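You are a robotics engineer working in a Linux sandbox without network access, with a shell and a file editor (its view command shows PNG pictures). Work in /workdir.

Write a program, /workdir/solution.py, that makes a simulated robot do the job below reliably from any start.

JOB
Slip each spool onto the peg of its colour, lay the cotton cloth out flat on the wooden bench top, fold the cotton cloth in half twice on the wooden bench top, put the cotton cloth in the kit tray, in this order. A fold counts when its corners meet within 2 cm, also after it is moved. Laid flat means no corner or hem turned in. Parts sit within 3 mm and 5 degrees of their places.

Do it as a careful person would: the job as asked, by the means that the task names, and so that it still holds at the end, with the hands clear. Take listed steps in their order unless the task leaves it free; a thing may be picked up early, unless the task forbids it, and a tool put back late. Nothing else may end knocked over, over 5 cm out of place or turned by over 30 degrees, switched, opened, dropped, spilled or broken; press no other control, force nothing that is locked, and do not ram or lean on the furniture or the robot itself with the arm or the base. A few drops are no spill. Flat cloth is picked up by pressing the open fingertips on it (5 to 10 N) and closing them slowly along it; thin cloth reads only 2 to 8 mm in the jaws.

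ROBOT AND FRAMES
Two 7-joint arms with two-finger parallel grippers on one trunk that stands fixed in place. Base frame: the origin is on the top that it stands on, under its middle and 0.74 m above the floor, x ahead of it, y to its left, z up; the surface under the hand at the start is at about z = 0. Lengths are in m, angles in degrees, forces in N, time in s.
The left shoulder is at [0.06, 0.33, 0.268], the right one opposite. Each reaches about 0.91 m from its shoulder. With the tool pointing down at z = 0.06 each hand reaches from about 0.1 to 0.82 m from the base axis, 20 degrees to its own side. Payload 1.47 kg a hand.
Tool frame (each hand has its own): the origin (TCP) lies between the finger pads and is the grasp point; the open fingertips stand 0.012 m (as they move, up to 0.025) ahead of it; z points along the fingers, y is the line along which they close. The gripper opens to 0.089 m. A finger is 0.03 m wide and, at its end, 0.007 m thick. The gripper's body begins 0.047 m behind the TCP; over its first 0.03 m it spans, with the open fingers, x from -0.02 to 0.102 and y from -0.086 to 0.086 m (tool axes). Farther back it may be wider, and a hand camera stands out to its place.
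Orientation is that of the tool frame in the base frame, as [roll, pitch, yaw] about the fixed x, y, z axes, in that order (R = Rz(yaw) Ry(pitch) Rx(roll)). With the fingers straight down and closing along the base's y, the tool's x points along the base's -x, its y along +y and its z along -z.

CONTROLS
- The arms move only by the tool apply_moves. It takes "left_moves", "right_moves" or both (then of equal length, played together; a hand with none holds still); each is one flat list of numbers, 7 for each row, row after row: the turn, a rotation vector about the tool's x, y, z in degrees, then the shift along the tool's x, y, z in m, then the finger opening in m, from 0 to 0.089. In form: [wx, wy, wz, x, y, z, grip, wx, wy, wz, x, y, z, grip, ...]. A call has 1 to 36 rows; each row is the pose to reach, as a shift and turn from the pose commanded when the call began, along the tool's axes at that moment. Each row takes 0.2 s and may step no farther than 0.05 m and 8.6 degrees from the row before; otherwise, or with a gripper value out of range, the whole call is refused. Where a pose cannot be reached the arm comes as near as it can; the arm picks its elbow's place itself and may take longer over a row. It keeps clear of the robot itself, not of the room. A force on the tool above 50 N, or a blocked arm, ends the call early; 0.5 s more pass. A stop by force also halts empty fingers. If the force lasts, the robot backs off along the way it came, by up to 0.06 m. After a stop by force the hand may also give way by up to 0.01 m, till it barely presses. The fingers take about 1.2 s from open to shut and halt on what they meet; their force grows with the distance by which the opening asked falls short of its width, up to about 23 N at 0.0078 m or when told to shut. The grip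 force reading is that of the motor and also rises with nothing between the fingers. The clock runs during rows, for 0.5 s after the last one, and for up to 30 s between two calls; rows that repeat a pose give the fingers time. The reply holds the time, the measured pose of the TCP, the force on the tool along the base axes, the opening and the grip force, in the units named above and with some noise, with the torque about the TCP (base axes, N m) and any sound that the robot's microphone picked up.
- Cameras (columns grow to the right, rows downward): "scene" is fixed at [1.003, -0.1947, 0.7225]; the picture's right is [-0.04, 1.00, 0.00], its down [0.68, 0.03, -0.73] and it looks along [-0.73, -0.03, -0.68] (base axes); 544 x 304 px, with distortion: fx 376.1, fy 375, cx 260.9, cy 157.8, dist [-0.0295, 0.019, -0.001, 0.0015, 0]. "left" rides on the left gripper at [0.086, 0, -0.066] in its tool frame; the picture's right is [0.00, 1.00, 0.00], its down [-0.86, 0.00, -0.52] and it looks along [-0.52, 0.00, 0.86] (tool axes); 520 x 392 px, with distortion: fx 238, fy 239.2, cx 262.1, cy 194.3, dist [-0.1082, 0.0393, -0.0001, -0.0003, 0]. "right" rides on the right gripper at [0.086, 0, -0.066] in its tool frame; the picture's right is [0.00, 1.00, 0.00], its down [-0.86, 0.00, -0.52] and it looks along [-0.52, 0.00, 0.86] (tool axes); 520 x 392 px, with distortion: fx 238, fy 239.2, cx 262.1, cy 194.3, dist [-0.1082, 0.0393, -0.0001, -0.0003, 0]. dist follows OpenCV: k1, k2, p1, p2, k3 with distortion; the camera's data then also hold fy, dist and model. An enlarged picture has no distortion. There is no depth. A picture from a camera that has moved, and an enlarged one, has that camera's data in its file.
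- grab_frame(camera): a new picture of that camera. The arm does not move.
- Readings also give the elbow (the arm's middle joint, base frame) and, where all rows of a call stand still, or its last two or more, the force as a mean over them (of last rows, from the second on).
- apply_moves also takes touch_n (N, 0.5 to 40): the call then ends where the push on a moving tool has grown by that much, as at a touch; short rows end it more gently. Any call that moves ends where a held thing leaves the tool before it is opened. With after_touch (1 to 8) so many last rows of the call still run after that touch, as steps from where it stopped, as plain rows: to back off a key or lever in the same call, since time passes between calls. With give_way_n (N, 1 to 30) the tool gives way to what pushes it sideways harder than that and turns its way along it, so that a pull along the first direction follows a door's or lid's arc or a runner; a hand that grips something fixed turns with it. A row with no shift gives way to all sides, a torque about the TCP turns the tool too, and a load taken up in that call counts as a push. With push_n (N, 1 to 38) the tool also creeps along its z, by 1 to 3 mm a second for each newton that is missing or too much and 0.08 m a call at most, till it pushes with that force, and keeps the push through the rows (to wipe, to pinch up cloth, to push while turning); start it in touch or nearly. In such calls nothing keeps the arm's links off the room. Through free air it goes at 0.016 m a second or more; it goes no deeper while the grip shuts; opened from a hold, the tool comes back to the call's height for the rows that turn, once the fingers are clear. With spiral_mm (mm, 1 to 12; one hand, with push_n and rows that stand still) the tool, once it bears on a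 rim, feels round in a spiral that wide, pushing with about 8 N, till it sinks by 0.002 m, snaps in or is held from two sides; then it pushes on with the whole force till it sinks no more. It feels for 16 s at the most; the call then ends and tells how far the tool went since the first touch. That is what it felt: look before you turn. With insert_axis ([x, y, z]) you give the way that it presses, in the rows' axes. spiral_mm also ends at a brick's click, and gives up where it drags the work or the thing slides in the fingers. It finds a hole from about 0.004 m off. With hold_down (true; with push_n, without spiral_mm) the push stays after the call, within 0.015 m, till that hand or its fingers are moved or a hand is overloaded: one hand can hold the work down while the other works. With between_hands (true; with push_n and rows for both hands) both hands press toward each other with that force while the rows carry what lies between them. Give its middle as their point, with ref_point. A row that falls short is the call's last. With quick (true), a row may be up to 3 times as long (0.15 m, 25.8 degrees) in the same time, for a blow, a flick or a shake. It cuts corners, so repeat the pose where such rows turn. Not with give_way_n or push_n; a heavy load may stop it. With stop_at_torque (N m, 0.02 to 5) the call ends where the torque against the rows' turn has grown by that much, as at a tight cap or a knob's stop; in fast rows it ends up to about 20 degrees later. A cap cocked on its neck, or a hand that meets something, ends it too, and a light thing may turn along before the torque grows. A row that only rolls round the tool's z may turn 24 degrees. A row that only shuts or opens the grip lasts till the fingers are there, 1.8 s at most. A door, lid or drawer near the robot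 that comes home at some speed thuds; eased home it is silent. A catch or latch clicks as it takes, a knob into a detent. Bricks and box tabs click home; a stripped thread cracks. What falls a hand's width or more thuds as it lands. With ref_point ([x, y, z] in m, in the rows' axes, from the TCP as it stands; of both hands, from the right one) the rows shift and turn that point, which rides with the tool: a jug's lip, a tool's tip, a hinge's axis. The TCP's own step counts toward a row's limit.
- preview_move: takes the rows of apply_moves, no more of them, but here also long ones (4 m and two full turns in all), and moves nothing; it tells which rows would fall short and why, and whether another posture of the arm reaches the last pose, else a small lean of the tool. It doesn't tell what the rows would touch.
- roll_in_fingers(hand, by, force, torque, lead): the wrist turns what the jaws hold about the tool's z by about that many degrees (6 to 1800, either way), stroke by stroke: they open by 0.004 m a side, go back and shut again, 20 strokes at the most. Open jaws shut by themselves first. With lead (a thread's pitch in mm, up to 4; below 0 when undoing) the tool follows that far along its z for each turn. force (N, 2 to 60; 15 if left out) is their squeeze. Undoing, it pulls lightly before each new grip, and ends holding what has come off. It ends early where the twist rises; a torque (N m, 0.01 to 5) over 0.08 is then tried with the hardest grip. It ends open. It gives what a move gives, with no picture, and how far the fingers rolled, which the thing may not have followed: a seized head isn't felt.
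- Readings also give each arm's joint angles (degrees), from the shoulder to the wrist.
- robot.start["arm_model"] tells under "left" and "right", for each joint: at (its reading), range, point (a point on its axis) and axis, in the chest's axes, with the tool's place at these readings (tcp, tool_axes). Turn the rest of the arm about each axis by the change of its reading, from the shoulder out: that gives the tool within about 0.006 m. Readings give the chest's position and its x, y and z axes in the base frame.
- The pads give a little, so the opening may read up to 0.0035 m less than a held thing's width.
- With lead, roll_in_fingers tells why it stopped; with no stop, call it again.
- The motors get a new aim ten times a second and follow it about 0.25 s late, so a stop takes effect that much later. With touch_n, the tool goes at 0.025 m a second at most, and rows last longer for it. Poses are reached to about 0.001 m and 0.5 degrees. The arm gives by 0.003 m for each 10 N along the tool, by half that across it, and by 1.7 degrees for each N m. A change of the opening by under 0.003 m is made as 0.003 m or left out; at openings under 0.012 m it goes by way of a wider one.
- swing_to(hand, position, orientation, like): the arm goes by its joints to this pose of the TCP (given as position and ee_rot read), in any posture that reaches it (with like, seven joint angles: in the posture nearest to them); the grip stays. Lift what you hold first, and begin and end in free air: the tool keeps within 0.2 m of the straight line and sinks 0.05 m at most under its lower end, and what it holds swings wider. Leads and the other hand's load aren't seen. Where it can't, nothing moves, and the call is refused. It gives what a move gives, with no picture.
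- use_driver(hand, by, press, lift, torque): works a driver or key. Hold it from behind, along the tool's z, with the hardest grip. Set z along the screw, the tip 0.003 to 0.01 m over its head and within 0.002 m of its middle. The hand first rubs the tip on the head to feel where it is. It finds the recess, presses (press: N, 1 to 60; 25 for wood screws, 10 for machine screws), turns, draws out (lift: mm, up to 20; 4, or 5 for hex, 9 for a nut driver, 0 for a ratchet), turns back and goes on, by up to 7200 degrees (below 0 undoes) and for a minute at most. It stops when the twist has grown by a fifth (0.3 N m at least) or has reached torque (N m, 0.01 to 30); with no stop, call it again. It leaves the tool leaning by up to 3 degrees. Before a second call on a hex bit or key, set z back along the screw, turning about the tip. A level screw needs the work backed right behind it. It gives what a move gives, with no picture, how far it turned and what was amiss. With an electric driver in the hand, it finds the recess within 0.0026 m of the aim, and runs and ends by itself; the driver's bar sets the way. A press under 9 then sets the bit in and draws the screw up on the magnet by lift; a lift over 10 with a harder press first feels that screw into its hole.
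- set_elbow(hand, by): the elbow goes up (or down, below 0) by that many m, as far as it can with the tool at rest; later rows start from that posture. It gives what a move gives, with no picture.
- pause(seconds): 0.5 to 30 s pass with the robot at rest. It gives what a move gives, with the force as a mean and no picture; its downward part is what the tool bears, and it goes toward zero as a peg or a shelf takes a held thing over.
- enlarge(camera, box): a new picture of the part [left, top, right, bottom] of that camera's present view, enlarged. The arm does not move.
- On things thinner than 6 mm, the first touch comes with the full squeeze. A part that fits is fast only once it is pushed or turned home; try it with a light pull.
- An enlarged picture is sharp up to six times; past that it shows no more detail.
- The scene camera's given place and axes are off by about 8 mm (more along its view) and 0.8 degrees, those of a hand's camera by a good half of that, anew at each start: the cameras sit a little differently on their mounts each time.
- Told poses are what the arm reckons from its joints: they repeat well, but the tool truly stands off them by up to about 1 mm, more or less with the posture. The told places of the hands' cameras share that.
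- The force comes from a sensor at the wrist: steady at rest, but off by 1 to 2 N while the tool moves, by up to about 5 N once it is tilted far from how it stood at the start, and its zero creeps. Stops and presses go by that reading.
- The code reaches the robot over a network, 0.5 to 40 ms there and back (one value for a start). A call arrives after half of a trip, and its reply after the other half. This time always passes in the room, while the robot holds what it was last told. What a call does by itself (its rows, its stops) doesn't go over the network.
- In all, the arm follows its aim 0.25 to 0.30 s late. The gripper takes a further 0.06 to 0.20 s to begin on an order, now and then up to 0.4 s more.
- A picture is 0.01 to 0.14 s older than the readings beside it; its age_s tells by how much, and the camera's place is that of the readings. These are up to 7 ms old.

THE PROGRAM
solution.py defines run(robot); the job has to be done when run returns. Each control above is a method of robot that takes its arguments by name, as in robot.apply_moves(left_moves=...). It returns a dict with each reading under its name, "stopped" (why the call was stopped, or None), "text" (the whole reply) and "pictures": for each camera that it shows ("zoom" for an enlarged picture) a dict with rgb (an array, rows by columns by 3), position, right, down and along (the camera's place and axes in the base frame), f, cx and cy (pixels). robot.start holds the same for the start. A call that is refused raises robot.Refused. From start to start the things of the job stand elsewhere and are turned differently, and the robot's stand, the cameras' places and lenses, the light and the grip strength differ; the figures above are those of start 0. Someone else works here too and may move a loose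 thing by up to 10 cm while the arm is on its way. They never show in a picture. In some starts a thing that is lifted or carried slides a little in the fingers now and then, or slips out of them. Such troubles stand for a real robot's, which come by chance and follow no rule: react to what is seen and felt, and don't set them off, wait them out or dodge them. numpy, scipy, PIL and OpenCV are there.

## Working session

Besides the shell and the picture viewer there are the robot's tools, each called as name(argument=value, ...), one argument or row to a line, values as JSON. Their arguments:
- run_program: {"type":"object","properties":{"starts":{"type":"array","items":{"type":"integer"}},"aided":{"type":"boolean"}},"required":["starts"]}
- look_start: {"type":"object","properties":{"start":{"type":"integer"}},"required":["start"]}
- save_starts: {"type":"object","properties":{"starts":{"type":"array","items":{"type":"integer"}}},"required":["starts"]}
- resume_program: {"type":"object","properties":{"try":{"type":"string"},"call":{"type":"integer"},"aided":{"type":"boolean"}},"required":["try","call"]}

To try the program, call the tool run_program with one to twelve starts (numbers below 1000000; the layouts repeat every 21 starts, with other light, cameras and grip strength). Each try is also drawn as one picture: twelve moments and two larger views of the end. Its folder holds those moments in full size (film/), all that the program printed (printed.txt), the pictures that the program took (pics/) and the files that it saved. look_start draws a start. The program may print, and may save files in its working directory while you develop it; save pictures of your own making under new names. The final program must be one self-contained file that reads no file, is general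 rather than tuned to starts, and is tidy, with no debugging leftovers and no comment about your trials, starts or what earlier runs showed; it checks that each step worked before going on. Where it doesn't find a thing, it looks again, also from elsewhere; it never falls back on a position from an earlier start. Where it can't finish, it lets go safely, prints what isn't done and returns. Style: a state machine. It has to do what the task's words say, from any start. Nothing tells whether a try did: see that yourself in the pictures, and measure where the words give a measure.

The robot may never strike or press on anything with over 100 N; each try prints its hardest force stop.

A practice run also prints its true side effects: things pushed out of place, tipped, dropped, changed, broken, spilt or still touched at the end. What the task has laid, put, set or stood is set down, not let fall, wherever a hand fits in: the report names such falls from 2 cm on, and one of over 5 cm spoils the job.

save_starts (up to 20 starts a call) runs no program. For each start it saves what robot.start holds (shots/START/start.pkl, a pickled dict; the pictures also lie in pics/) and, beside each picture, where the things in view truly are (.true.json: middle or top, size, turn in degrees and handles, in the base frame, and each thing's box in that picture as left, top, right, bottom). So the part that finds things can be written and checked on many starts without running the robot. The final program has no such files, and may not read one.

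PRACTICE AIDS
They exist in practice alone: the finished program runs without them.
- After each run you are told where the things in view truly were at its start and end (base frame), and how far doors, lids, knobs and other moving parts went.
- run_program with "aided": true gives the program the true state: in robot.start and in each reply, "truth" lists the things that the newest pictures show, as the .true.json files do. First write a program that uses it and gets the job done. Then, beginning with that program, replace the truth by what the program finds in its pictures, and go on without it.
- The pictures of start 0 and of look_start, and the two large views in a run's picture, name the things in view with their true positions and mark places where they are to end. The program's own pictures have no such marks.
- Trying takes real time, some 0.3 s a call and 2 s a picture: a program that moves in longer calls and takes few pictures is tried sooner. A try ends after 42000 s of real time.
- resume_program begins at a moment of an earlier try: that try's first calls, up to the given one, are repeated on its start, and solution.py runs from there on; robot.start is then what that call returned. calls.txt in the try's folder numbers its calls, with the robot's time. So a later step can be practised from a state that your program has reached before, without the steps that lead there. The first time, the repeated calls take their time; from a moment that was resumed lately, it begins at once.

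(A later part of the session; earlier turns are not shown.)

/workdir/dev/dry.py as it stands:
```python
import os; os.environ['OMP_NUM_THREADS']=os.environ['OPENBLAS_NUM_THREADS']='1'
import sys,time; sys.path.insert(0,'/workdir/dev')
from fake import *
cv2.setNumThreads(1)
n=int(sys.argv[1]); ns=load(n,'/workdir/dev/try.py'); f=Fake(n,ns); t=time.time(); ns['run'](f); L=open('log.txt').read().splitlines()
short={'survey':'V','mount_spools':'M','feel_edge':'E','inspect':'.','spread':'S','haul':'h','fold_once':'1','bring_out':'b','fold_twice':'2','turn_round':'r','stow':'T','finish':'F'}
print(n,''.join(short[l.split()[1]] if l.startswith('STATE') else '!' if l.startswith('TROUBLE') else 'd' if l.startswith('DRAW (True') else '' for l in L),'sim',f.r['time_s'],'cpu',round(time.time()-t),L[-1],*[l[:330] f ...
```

```bash
cd /workdir; ls; ls src dev; wc -l src/*; cat dev/build.sh; cat dev/dryall.sh
```

```text
dev
pics
runs
shots
solution.py
src
src_027
start0
dev:
a_arms_old.txt
b_sight_old.txt
build.sh
comp.py
dry.py
dryall.sh
e1.py
e10.py
e11.py
e12.py
e13.py
e14.py
e15.py
e16.py
e17.py
e18.py
e19.py
e2.py
e20.py
e21.py
e22.py
e23.py
e24.py
e25.py
e26.py
e3.py
e4.py
e5.py
e6.py
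e7.py
e8.py
e9.py
fake.py
fake_old.py
flat.py
geo.py
hang.py
hang1.py
hang2.py
hem2.py
hemdata.py
hemfit.py
hemshow.py
hooks.py
hooks_old.py
kin.py
kinO.py
kinS.py
kinT.py
kinU.py
kinV.py
l0.py
lay.py
lays.py
lib0.py
lib12.py
m1.png
m2.png
mont.py
nospools.py
notch.py
off.py
offs.py
over.py
resume.py
search2.py
search3.py
seq.py
sheet.py
spr.py
spr2.py
spr3.py
stopafter.py
sum.py
t1.py
t2.py
t3.py
t4.py
t5.py
t6.py
t_cal.py
tags.py
top.py
topple.py
trace.py
try.py
v.png
v1.png
vis.py
why.py
why2.py
world.py
x.py
zc.py

src:
a_arms.py
b_sight.py
c_kit.py
d_outline.py
e_bench.py
f_spools.py
g_cloth.py
h_folds.py
i_job.py
   462 src/a_arms.py
   224 src/b_sight.py
   130 src/c_kit.py
   156 src/d_outline.py
   146 src/e_bench.py
   138 src/f_spools.py
   309 src/g_cloth.py
   267 src/h_folds.py
   127 src/i_job.py
  1959 total
#!/bin/bash
# build.sh        -> dev/try.py (with hooks) ; build.sh dev -> solution.py with hooks ; build.sh final -> solution.py without
cd /workdir; cat src/*.py dev/hooks.py $2 > dev/try.py
[ "$1" = dev ] && cp dev/try.py solution.py
[ "$1" = final ] && cat src/*.py > solution.py
true
#!/bin/bash
cd /workdir; echo ${@:-$(seq 0 20)} | tr ' ' '\n' | xargs -P 2 -I{} sh -c 'python3 dev/dry.py {} 2>&1 | tail -3' | sort -n
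```

```bash
cd /workdir; cat src/a_arms.py
```

```text
"""Spools onto their pegs; cloth laid flat, folded twice and put in the kit tray."""
import collections
import contextlib
import copy
import itertools

import cv2
import numpy as np
from scipy import ndimage, optimize, spatial
from scipy.spatial.transform import Rotation

HANDS = ('left', 'right')
SIDE = {'left': 1, 'right': -1}
OTHER = {'left': 'right', 'right': 'left'}
OPEN = 0.089
DOWN = np.diag([-1.0, 1.0, -1.0])


# ---------------------------------------------------------------- small geometry

def unit(v):
    v = np.asarray(v, float)
    return v / max(np.linalg.norm(v), 1e-12)


def perp(v):
    return np.array([-v[1], v[0]])


def bearing(v):
    return float(np.degrees(np.arctan2(v[1], v[0])))


def towards(angle):
    return np.array([np.cos(np.radians(angle)), np.sin(np.radians(angle))])


def wrap(angle):
    return (angle + 180.0) % 360.0 - 180.0


def dist(a, b):
    return float(np.linalg.norm(np.asarray(a) - np.asarray(b)))


def turn_between(a, b):
    return float(np.degrees(np.arccos(np.clip((np.trace(a.T @ b) - 1) / 2, -1, 1))))


def tool_axes(yaw, lean_x=0.0, lean_y=0.0):
    """Fingers down, the hand camera looking towards `yaw`; then the fingers lean towards x and y."""
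    lean, turn = Rotation.from_rotvec([[lean_y, -lean_x, 0], [0, 0, yaw]], degrees=True).as_matrix()
    return lean @ turn @ DOWN


def finger_reach(grip):
    """How far the fingertips stand ahead of the TCP at this opening."""
    return 0.0245 - 0.0125 * np.clip((grip - 0.035) / 0.054, 0, 1) ** 1.6


def fingertips(pose):
    """From the TCP to the middle between the fingertips, at the height of their lowest edge."""
    rot = tool_axes(*pose[3:6])
    return finger_reach(pose[6]) * rot[:, 2] - [0, 0, 0.012 * abs(rot[2, 0]) + (pose[6] / 2 + 0.006) * abs(rot[2, 1])]


def at_height(way, z, **more):
    return dict(way, tip=[*way['tip'][:2], z], **more)


class Trouble(Exception):
    """A step did not go as planned; the state machine looks again and decides anew."""


# ---------------------------------------------------------------- the arms

class Arm:
    """Kinematics of one arm, and its shape as a set of balls."""
    LINKS = [.065, .065, .07, .055, .055, .055, .065, .06, .05, .05, .05, .055, .05, .06]
    BODY = np.array([[0, 0, -.19, .048], [0, .04, -.165, .028], [0, .018, -.135, .04], [0, -.018, -.135, .04], [0, .022, -.09, .034],
                     [0, -.022, -.09, .034], [-.028, 0, -.11, .034], [.093, 0, -.073, .025], [.06, 0, -.1, .022]])
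    FINGERS = np.array([[i * x, j * y, z, r] for i in (1, -1) for j in (1, -1)
                        for x, y, z, r in ((.009, .003, -.006, .009), (.008, .008, -.02, .012), (.004, .014, -.038, .016), (.001, .02, -.06, .022))])
    RADII = np.r_[LINKS, BODY[:, 3], FINGERS[:, 3]]
    HAND, PALM = slice(14, None), slice(14, 23)
    LENGTH = 0.247
    WRIST_BEND = -8, 124

    def __init__(self, hand, model, chest):
        self.hand = hand
        self.at = np.array(model['at'])
        self.low, self.high = np.array(model['range']).T
        self.axis = np.array([unit(a) for a in model['axis']])
        self.point = np.array(model['point']) + chest
        self.tcp = np.array(model['tcp']) + chest
        self.tool = Rotation.from_matrix(np.array(model['tool_axes']).T).as_matrix()
        self.base = self.point[0, :2]

    def forward(self, q):
        turns = Rotation.from_rotvec(self.axis * (q - self.at)[:, None], degrees=True).as_matrix()
        rot, shift, points, axes = np.eye(3), np.zeros(3), [], []
        for turn, axis, point in zip(turns, self.axis, self.point):
            points.append(rot @ point + shift)
            axes.append(rot @ axis)
            shift = shift + rot @ (point - turn @ point)
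            rot = rot @ turn
        return np.array(points), np.array(axes), rot @ self.tcp + shift, rot @ self.tool

    def inverse(self, q, position, rot, steps=12, free=1.0):
        """The joints that reach the pose with the least motion from q, or None. `free` is zero for joints that are to stay."""
        q = np.array(q, float)
        for _ in range(steps):
            points, axes, here, now = self.forward(q)
            error = np.r_[position - here, 0.3 * Rotation.from_matrix(rot @ now.T).as_rotvec()]
            if np.linalg.norm(error) < 5e-4:
                return q
            jac = np.vstack([np.cross(axes, position - points).T, 0.3 * axes.T]) * free
            step = np.degrees(jac.T @ np.linalg.solve(jac @ jac.T + 1e-5 * np.eye(6), error))
            q += step * min(1.0, 20 / np.abs(step).max())
        return None

    def excess(self, q, margin=True):
        """How far each joint is outside its range; with a margin, outside the range in which it moves easily."""
        low, high = self.low + 4 * margin, self.high - 4 * margin
        if margin:
            low[5], high[5] = self.WRIST_BEND
        return np.maximum(low - q, q - high)

    def balls(self, q, grip):
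        points, axes, tcp, rot = self.forward(q)
        shoulder, upper, elbow, wrist = points[0], points[2], points[3], points[4]
        bend = wrist + axes[4] * ((elbow - wrist) @ axes[4])
        top = tcp + rot[:, 2] * ((wrist - tcp) @ rot[:, 2])
        links = [shoulder * [1, 1, 0.2], shoulder * [1, 1, 0.6], shoulder,
                 0.67 * shoulder + 0.33 * upper, 0.33 * shoulder + 0.67 * upper, upper, elbow, bend,
                 0.75 * bend + 0.25 * wrist, 0.5 * (bend + wrist), 0.25 * bend + 0.75 * wrist, wrist, top,
                 elbow + 0.09 * SIDE[self.hand] * axes[3]]
        fingers = self.FINGERS[:, :3] + np.sign(self.FINGERS[:, :3]) * [0, grip / 2, 0] + [0, 0, finger_reach(grip)]
        hand = np.vstack([self.BODY[:, :3] * [1, SIDE[self.hand], 1], fingers])
        return np.vstack([links, tcp + hand @ rot.T])

    def azimuth(self, position):
        return bearing(position[:2] - self.base)

    def ease(self, pose, recline):
        """Leans the tool so that the arm is not stretched out, nor its upper part reclined by more than this."""
        pose = pose.copy()
        for _ in range(30):
            along = tool_axes(*pose[3:6])[:, 2]
            top = pose[:3] - self.LENGTH * along - self.point[0]
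            out = unit(top[:2])
            wrist = np.array([np.linalg.norm(top[:2]), top[2]]) - 0.076 * unit([-along[2], along[:2] @ out])
            span = np.linalg.norm(wrist)
            opening = np.arccos(np.clip((span ** 2 - 0.0347) / (0.5954 * span), -1, 1))
            back = np.degrees(np.arctan2(wrist[1], wrist[0]) + opening) - 79.8
            if span > 0.632:
                pose[4:6] += 2 * out
            elif back > recline or span < 0.146:
                pose[4:6] -= 2 * out
            else:
                break
        return pose


class Rig:
    """Moves the two arms through waypoints, after playing each path through on the arm model.

    A pose is [x, y, z, yaw, lean_x, lean_y, opening]. A waypoint is a dict of what changes:
    p (place), tip (place of the fingertips), z, by (shift), yaw, lean, grip; rows and step slow it down; ease lets the tool lean.
    """
    REAR_LIMIT = -0.175
    RACK_FRONT = 0.08
    ELBOW_SWAY = 0.14
    SWING_HEIGHT = 0.16
    POLE = np.array([[0.0, 0.0, z, r] for z, r in [(.04, .06), (.1, .06)] + [(z, .03) for z in np.arange(.15, .9, .04)]])

    def __init__(self, robot):
        self.robot = robot
        self.now = robot.start
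        chest = np.array(self.now['chest position'])
        self.arm = {h: Arm(h, self.now['arm_model'][h], chest) for h in HANDS}
        self.grip = {h: min(self.width(h), OPEN) for h in HANDS}
        self.front, self.right_edge = 0.75, -0.47
        self.things = self.POLE
        self.barred = []

    def call(self, control, **arguments):
        try:
            reply = getattr(self.robot, control)(**arguments)
        except self.robot.Refused as refusal:
            raise Trouble(f'{control} was refused: {refusal}')
        if 'left_position' in reply:
            self.now = reply
        return reply

    def position(self, hand):
        return np.array(self.now[hand + '_position'], float)

    def axes(self, hand):
        return Rotation.from_euler('xyz', self.now[hand + '_ee_rot'], degrees=True).as_matrix()

    def joints(self, hand):
        return np.array(self.now[hand + '_joint angles'], float)

    def width(self, hand):
        return self.now[hand + '_width']

    def empty(self, hand):
        """Whether the fingers are shut on nothing."""
        return self.grip[hand] < 0.004 and self.width(hand) < 0.001

    def pose(self, hand):
        rot = self.axes(hand)
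        lean = unit(rot[:2, 2]) * np.degrees(np.arccos(np.clip(-rot[2, 2], -1, 1)))
        upright = DOWN @ tool_axes(0, *lean).T @ rot @ DOWN
        return np.array([*self.position(hand), bearing(upright[:, 0]), *lean, self.grip[hand]])

    def state(self):
        return {h: (self.pose(h), self.joints(h)) for h in HANDS}

    def _next_pose(self, hand, pose, way, recline):
        arm, goal = self.arm[hand], pose.copy()
        aim = np.add(way.get('p', way.get('tip', goal[:3])), way.get('by', 0.0))
        aim[2] = way.get('z', aim[2])
        goal[4:6] = way.get('lean', goal[4:6])
        goal[6] = way.get('grip', goal[6])
        goal[3] += wrap(way.get('yaw', goal[3]) - goal[3])
        for _ in range(2 if way.get('ease') else 0):
            goal[:3] = aim - ('tip' in way) * fingertips(goal)
            goal = arm.ease(goal, recline)
        goal[:3] = aim - ('tip' in way) * fingertips(goal)
        return goal

    def pose_at(self, hand, way, recline=29):
        """The pose at a waypoint, whatever the pose before it."""
        return self._next_pose(hand, np.r_[self.pose(hand)[:4], 0, 0, self.grip[hand]], way, recline)

    def gap(self, balls):
        """How far the arms are from each other, from the bench and what stands on it, from the wall and rack behind, and from swaying out."""
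        radii = Arm.RADII
        apart = spatial.distance.cdist(balls['left'], balls['right']) - radii[:, None] - radii - 0.012
        apart[Arm.HAND, Arm.HAND] += 0.012
        gaps = [apart.min()]
        beside = np.maximum(balls['right'][:, :2] - [self.RACK_FRONT, self.right_edge - 0.015], 0)
        gaps.append((np.linalg.norm(beside, axis=1) - radii).min())
        for own in balls.values():
            gaps.append((own[:, 0] - radii).min() - self.REAR_LIMIT)
            gaps.append((np.linalg.norm(np.maximum(own[Arm.PALM, ::2] - [self.front, 0], 0), axis=1) - radii[Arm.PALM]).min())
            gaps.append(self.ELBOW_SWAY - abs((own[5, :2] - own[2, :2]) @ perp(unit(own[11, :2] - own[2, :2]))))
            gaps.append((spatial.distance.cdist(own, self.things[:, :3]) - radii[:, None] - self.things[:, 3]).min())
            gaps.append((np.linalg.norm(own[Arm.HAND, None] - own[:3], axis=2) - radii[Arm.HAND, None] - radii[:3]).min() + 0.015)
        return min(gaps)

    @contextlib.contextmanager
    def minding(self, balls):
        """For a while, paths keep clear of these balls too."""
        before, self.things = self.things, np.vstack([self.things, balls])
        try:
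            yield
        finally:
            self.things = before

    def plan(self, ways, state=None, margin=True):
        """Rows for the hands and the state after them, or None if the path cannot be followed safely.

        Paths are chosen with a margin, so that small errors in the state do not bar them later.
        """
        ways = {h: [w] if isinstance(w, dict) else w for h, w in ways.items()}
        eased = any(way.get('ease') for own in ways.values() for way in own)
        for recline in (29, 21, 12) if eased else (29,):
            planned = self._play(ways, dict(state or self.state()), recline, margin)
            if planned:
                return planned
        return None

    def _play(self, ways, state, recline, margin, step=0.047, turn=7.7):
        balls = {h: self.arm[h].balls(state[h][1], state[h][0][6]) for h in HANDS}
        least = min(0.0, self.gap(balls) - 0.004) - (0 if margin else 0.008)
        slack = {h: np.maximum(self.arm[h].excess(state[h][1], margin) + 2, 0) for h in ways}
        rows = {h: [] for h in ways}
        for index in range(max(map(len, ways.values()))):
            legs, count = {}, 1
            for hand, own in ways.items():
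                way = own[index] if index < len(own) else {}
                pose = state[hand][0]
                change = self._next_pose(hand, pose, way, recline) - pose
                swept = 10 * turn_between(*(tool_axes(*(pose + t * change)[3:6]) for t in (0.45, 0.55)))
                count = max(count, way.get('rows', 1), int(np.ceil(swept / turn)),
                            int(np.ceil(np.linalg.norm(change[:3]) / way.get('step', step))))
                legs[hand] = pose, change
            for k in range(1, count + 1):
                for hand, (pose, change) in legs.items():
                    row = pose + change * k / count
                    rows[hand].append(row)
                    if k % 2 == 0 or k == count:
                        q = self.arm[hand].inverse(state[hand][1], row[:3], tool_axes(*row[3:6]))
                        if q is None or np.any(self.arm[hand].excess(q, margin) > slack[hand]):
                            return None
                        state[hand] = row, q
                        balls[hand] = self.arm[hand].balls(q, row[6])
                if (k % 2 == 0 or k == count) and self.gap(balls) < least:
                    return None
        return rows, state

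    def can(self, *stages, state=None):
        """The state after these stages of waypoints, or None."""
        state = state or self.state()
        for ways in stages:
            planned = self.plan(ways, state)
            if planned is None:
                return None
            state = planned[1]
        return state

    def move(self, ways, **options):
        """Follows the waypoints, going on if a thing reported lost is still held. Returns why the motion was stopped, or None."""
        planned = self.plan(ways) or self.plan(ways, margin=False)
        if planned is None:
            raise Trouble('no safe path')
        rows, alarms = {hand: np.array(own) for hand, own in planned[0].items()}, 0
        while any(map(len, rows.values())):
            stopped, done = self._send({hand: own[:36] for hand, own in rows.items()}, options), 36
            if stopped:
                alarms += 1
                if 'left the tool' not in stopped or alarms > 3 or any(map(self.empty, rows)):
                    return stopped
                done = sum(np.linalg.norm(own[:36, :3] - self.position(hand), axis=1) for hand, own in rows.items()).argmin()
            rows = {hand: own[done:] for hand, own in rows.items()}
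        return None

    def _send(self, rows, options):
        moves = {}
        for hand, own in rows.items():
            rot, here, flat = self.axes(hand), self.position(hand), []
            for row in own:
                flat += [*Rotation.from_matrix(rot.T @ tool_axes(*row[3:6])).as_rotvec(degrees=True),
                         *(rot.T @ (row[:3] - here)), np.clip(row[6], 0, OPEN)]
            moves[hand + '_moves'] = [round(float(x), 5) for x in flat]
        stopped = self.call('apply_moves', **moves, **options)['stopped']
        for hand, own in rows.items():
            self.grip[hand] = min(self.width(hand), OPEN) if stopped and own[-1][6] > 0.01 else own[-1][6]
        if not stopped and 'push_n' not in options and any(dist(self.position(hand), own[-1][:3]) > 0.015 for hand, own in rows.items()):
            return 'the arm fell short'
        return stopped

    def go(self, ways, **options):
        stopped = self.move(ways, **options)
        if stopped:
            raise Trouble(stopped)

    def open(self, hands, grip):
        self._send({hand: np.array([[*self.pose(hand)[:6], grip]] * 2) for hand in hands}, {})

    def posture(self, hand, pose):
        """Joints for the pose with the elbow up, or None."""
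        arm = self.arm[hand]
        wrist = pose[:3] - Arm.LENGTH * tool_axes(*pose[3:6])[:, 2]
        azimuth = arm.azimuth(wrist)
        q = [-SIDE[hand] * azimuth, -15, 0, 125, 0, 65, 0]
        for share in np.linspace(1, 0, 1 + int(np.linalg.norm(pose[4:6]) / 25), endpoint=False)[::-1]:
            rot = tool_axes(azimuth + 180, *(share * pose[4:6]))
            q = arm.inverse(q, wrist + Arm.LENGTH * rot[:, 2], rot, steps=25, free=np.arange(7) != 2)
            if q is None:
                return None
        q[6] = wrap(q[6] + SIDE[hand] * (pose[3] - azimuth - 180))
        return q if np.all(arm.excess(q) < 0) else None

    def gap_in(self, state):
        return self.gap({h: self.arm[h].balls(q, pose[6]) for h, (pose, q) in state.items()})

    def stance(self, ways, spare=0.0):
        """The state with the hands at these waypoints and the elbows up, or None if that is not safe."""
        for recline in (29, 21, 12) if any(way.get('ease') for way in ways.values()) else (29,):
            state = self.state()
            for hand, way in ways.items():
                pose = self.pose_at(hand, way, recline)
                state[hand] = pose, self.posture(hand, pose)
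            if all(q is not None for _, q in state.values()) and self.gap_in(state) >= spare:
                return state
        return None

    def _swung(self, swings, state):
        """The state after these swings, given as (hand, pose, joints), or None if one of them is not safe."""
        state = dict(state)
        least = min(0.0, self.gap_in(state) - 0.004)
        for hand, pose, last in swings:
            if any(hand == other and np.abs(last - q).max() < 4 for other, q in self.barred):
                return None
            first = state[hand][1]
            for share in np.linspace(0.1, 1, 10):
                state[hand] = pose, first + share * (last - first)
                if self.gap_in(state) < least:
                    return None
        return state

    def swing(self, hand, pose, q):
        """Returns whether the robot found a way there; where it did not, it is not asked again."""
        orientation = Rotation.from_matrix(tool_axes(*pose[3:6])).as_euler('xyz', degrees=True)
        try:
            reply = self.call('swing_to', hand=hand, position=pose[:3].tolist(), orientation=orientation.tolist(), like=q.tolist())
        except Trouble:
            self.barred.append((hand, q))
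            return False
        if reply['stopped']:
            raise Trouble(reply['stopped'])
        return True

    def _lifts(self, hands, z):
        """Stages that take those of the hands up that are lower than z, and the state after them."""
        stages, state = [], self.state()
        for hand in hands:
            if state[hand][0][2] < z - 0.01:
                outward = 0.04 * towards(self.arm[hand].azimuth(state[hand][0]))
                for more in ({}, dict(lean=(0, 0)), dict(by=[*-outward, 0]), dict(by=[*outward, 0])):
                    stage = {hand: dict(z=z, ease=True, **more)}
                    after = self.can(stage, state=state)
                    if after:
                        stages, state = stages + [stage], after
                        break
        return stages, state

    def rise(self, hands, z):
        for stage in self._lifts(hands, z)[0]:
            self.go(stage)

    def reach(self, ways, *stages):
        """Takes empty hands through free air to these waypoints, elbows up, if the stages can follow. Returns whether it did."""
        goal = self.stance(ways)
        if not goal or not self.can(*stages, state=goal):
            return False
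        final = {h: dict(p=goal[h][0][:3], yaw=goal[h][0][3], lean=goal[h][0][4:6], grip=goal[h][0][6]) for h in ways}
        after = self.can(final)
        if not (after and all(np.abs(after[h][1] - goal[h][1]).max() < 14 for h in ways) and self.can(*stages, state=after)):
            route = self._route(final, stages)
            if route is None:
                return False
            self.rise(final, self.SWING_HEIGHT)
            if not all(self.swing(*swing) for swing in route):
                return self.reach(ways, *stages)
        final = {h: way for h, way in final.items() if dist(self.position(h), way['p']) > 0.003 or abs(self.grip[h] - way['grip']) > 0.002
                 or turn_between(self.axes(h), tool_axes(way['yaw'], *way['lean'])) > 2}
        if final:
            self.go(final)
        return True

    def _route(self, final, stages):
        """Swings that end near these waypoints, if need be by way of a roomy pose in front of the arm, or None."""
        state = self._lifts(final, self.SWING_HEIGHT)[1]
        roomy = {h: np.array([0.52, 0.33 * SIDE[h], 0.28, 180, 0, 0, self.grip[h]]) for h in final}
        for back in (0.0, 0.06, -0.06):
            near = self.stance({h: dict(way, by=[*(-back * towards(self.arm[h].azimuth(way['p']))), 0], z=max(way['p'][2], self.SWING_HEIGHT),
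                                        ease=way['p'][2] < self.SWING_HEIGHT) for h, way in final.items()})
            if not near or not self.can(final, *stages, state=near):
                continue
            moving = [h for h in final if np.abs(state[h][1] - near[h][1]).max() > 3]
            moving.sort(key=lambda h: -dist(near[h][0][:2], self.arm[OTHER[h]].base))
            for count, order in itertools.product(range(len(moving) + 1), itertools.permutations(moving)):
                for detour in itertools.permutations(moving, count):
                    route = [(h, roomy[h], self.posture(h, roomy[h])) for h in detour] + [(h, *near[h]) for h in order]
                    if self._swung(route, state):
                        return route
        return None
```

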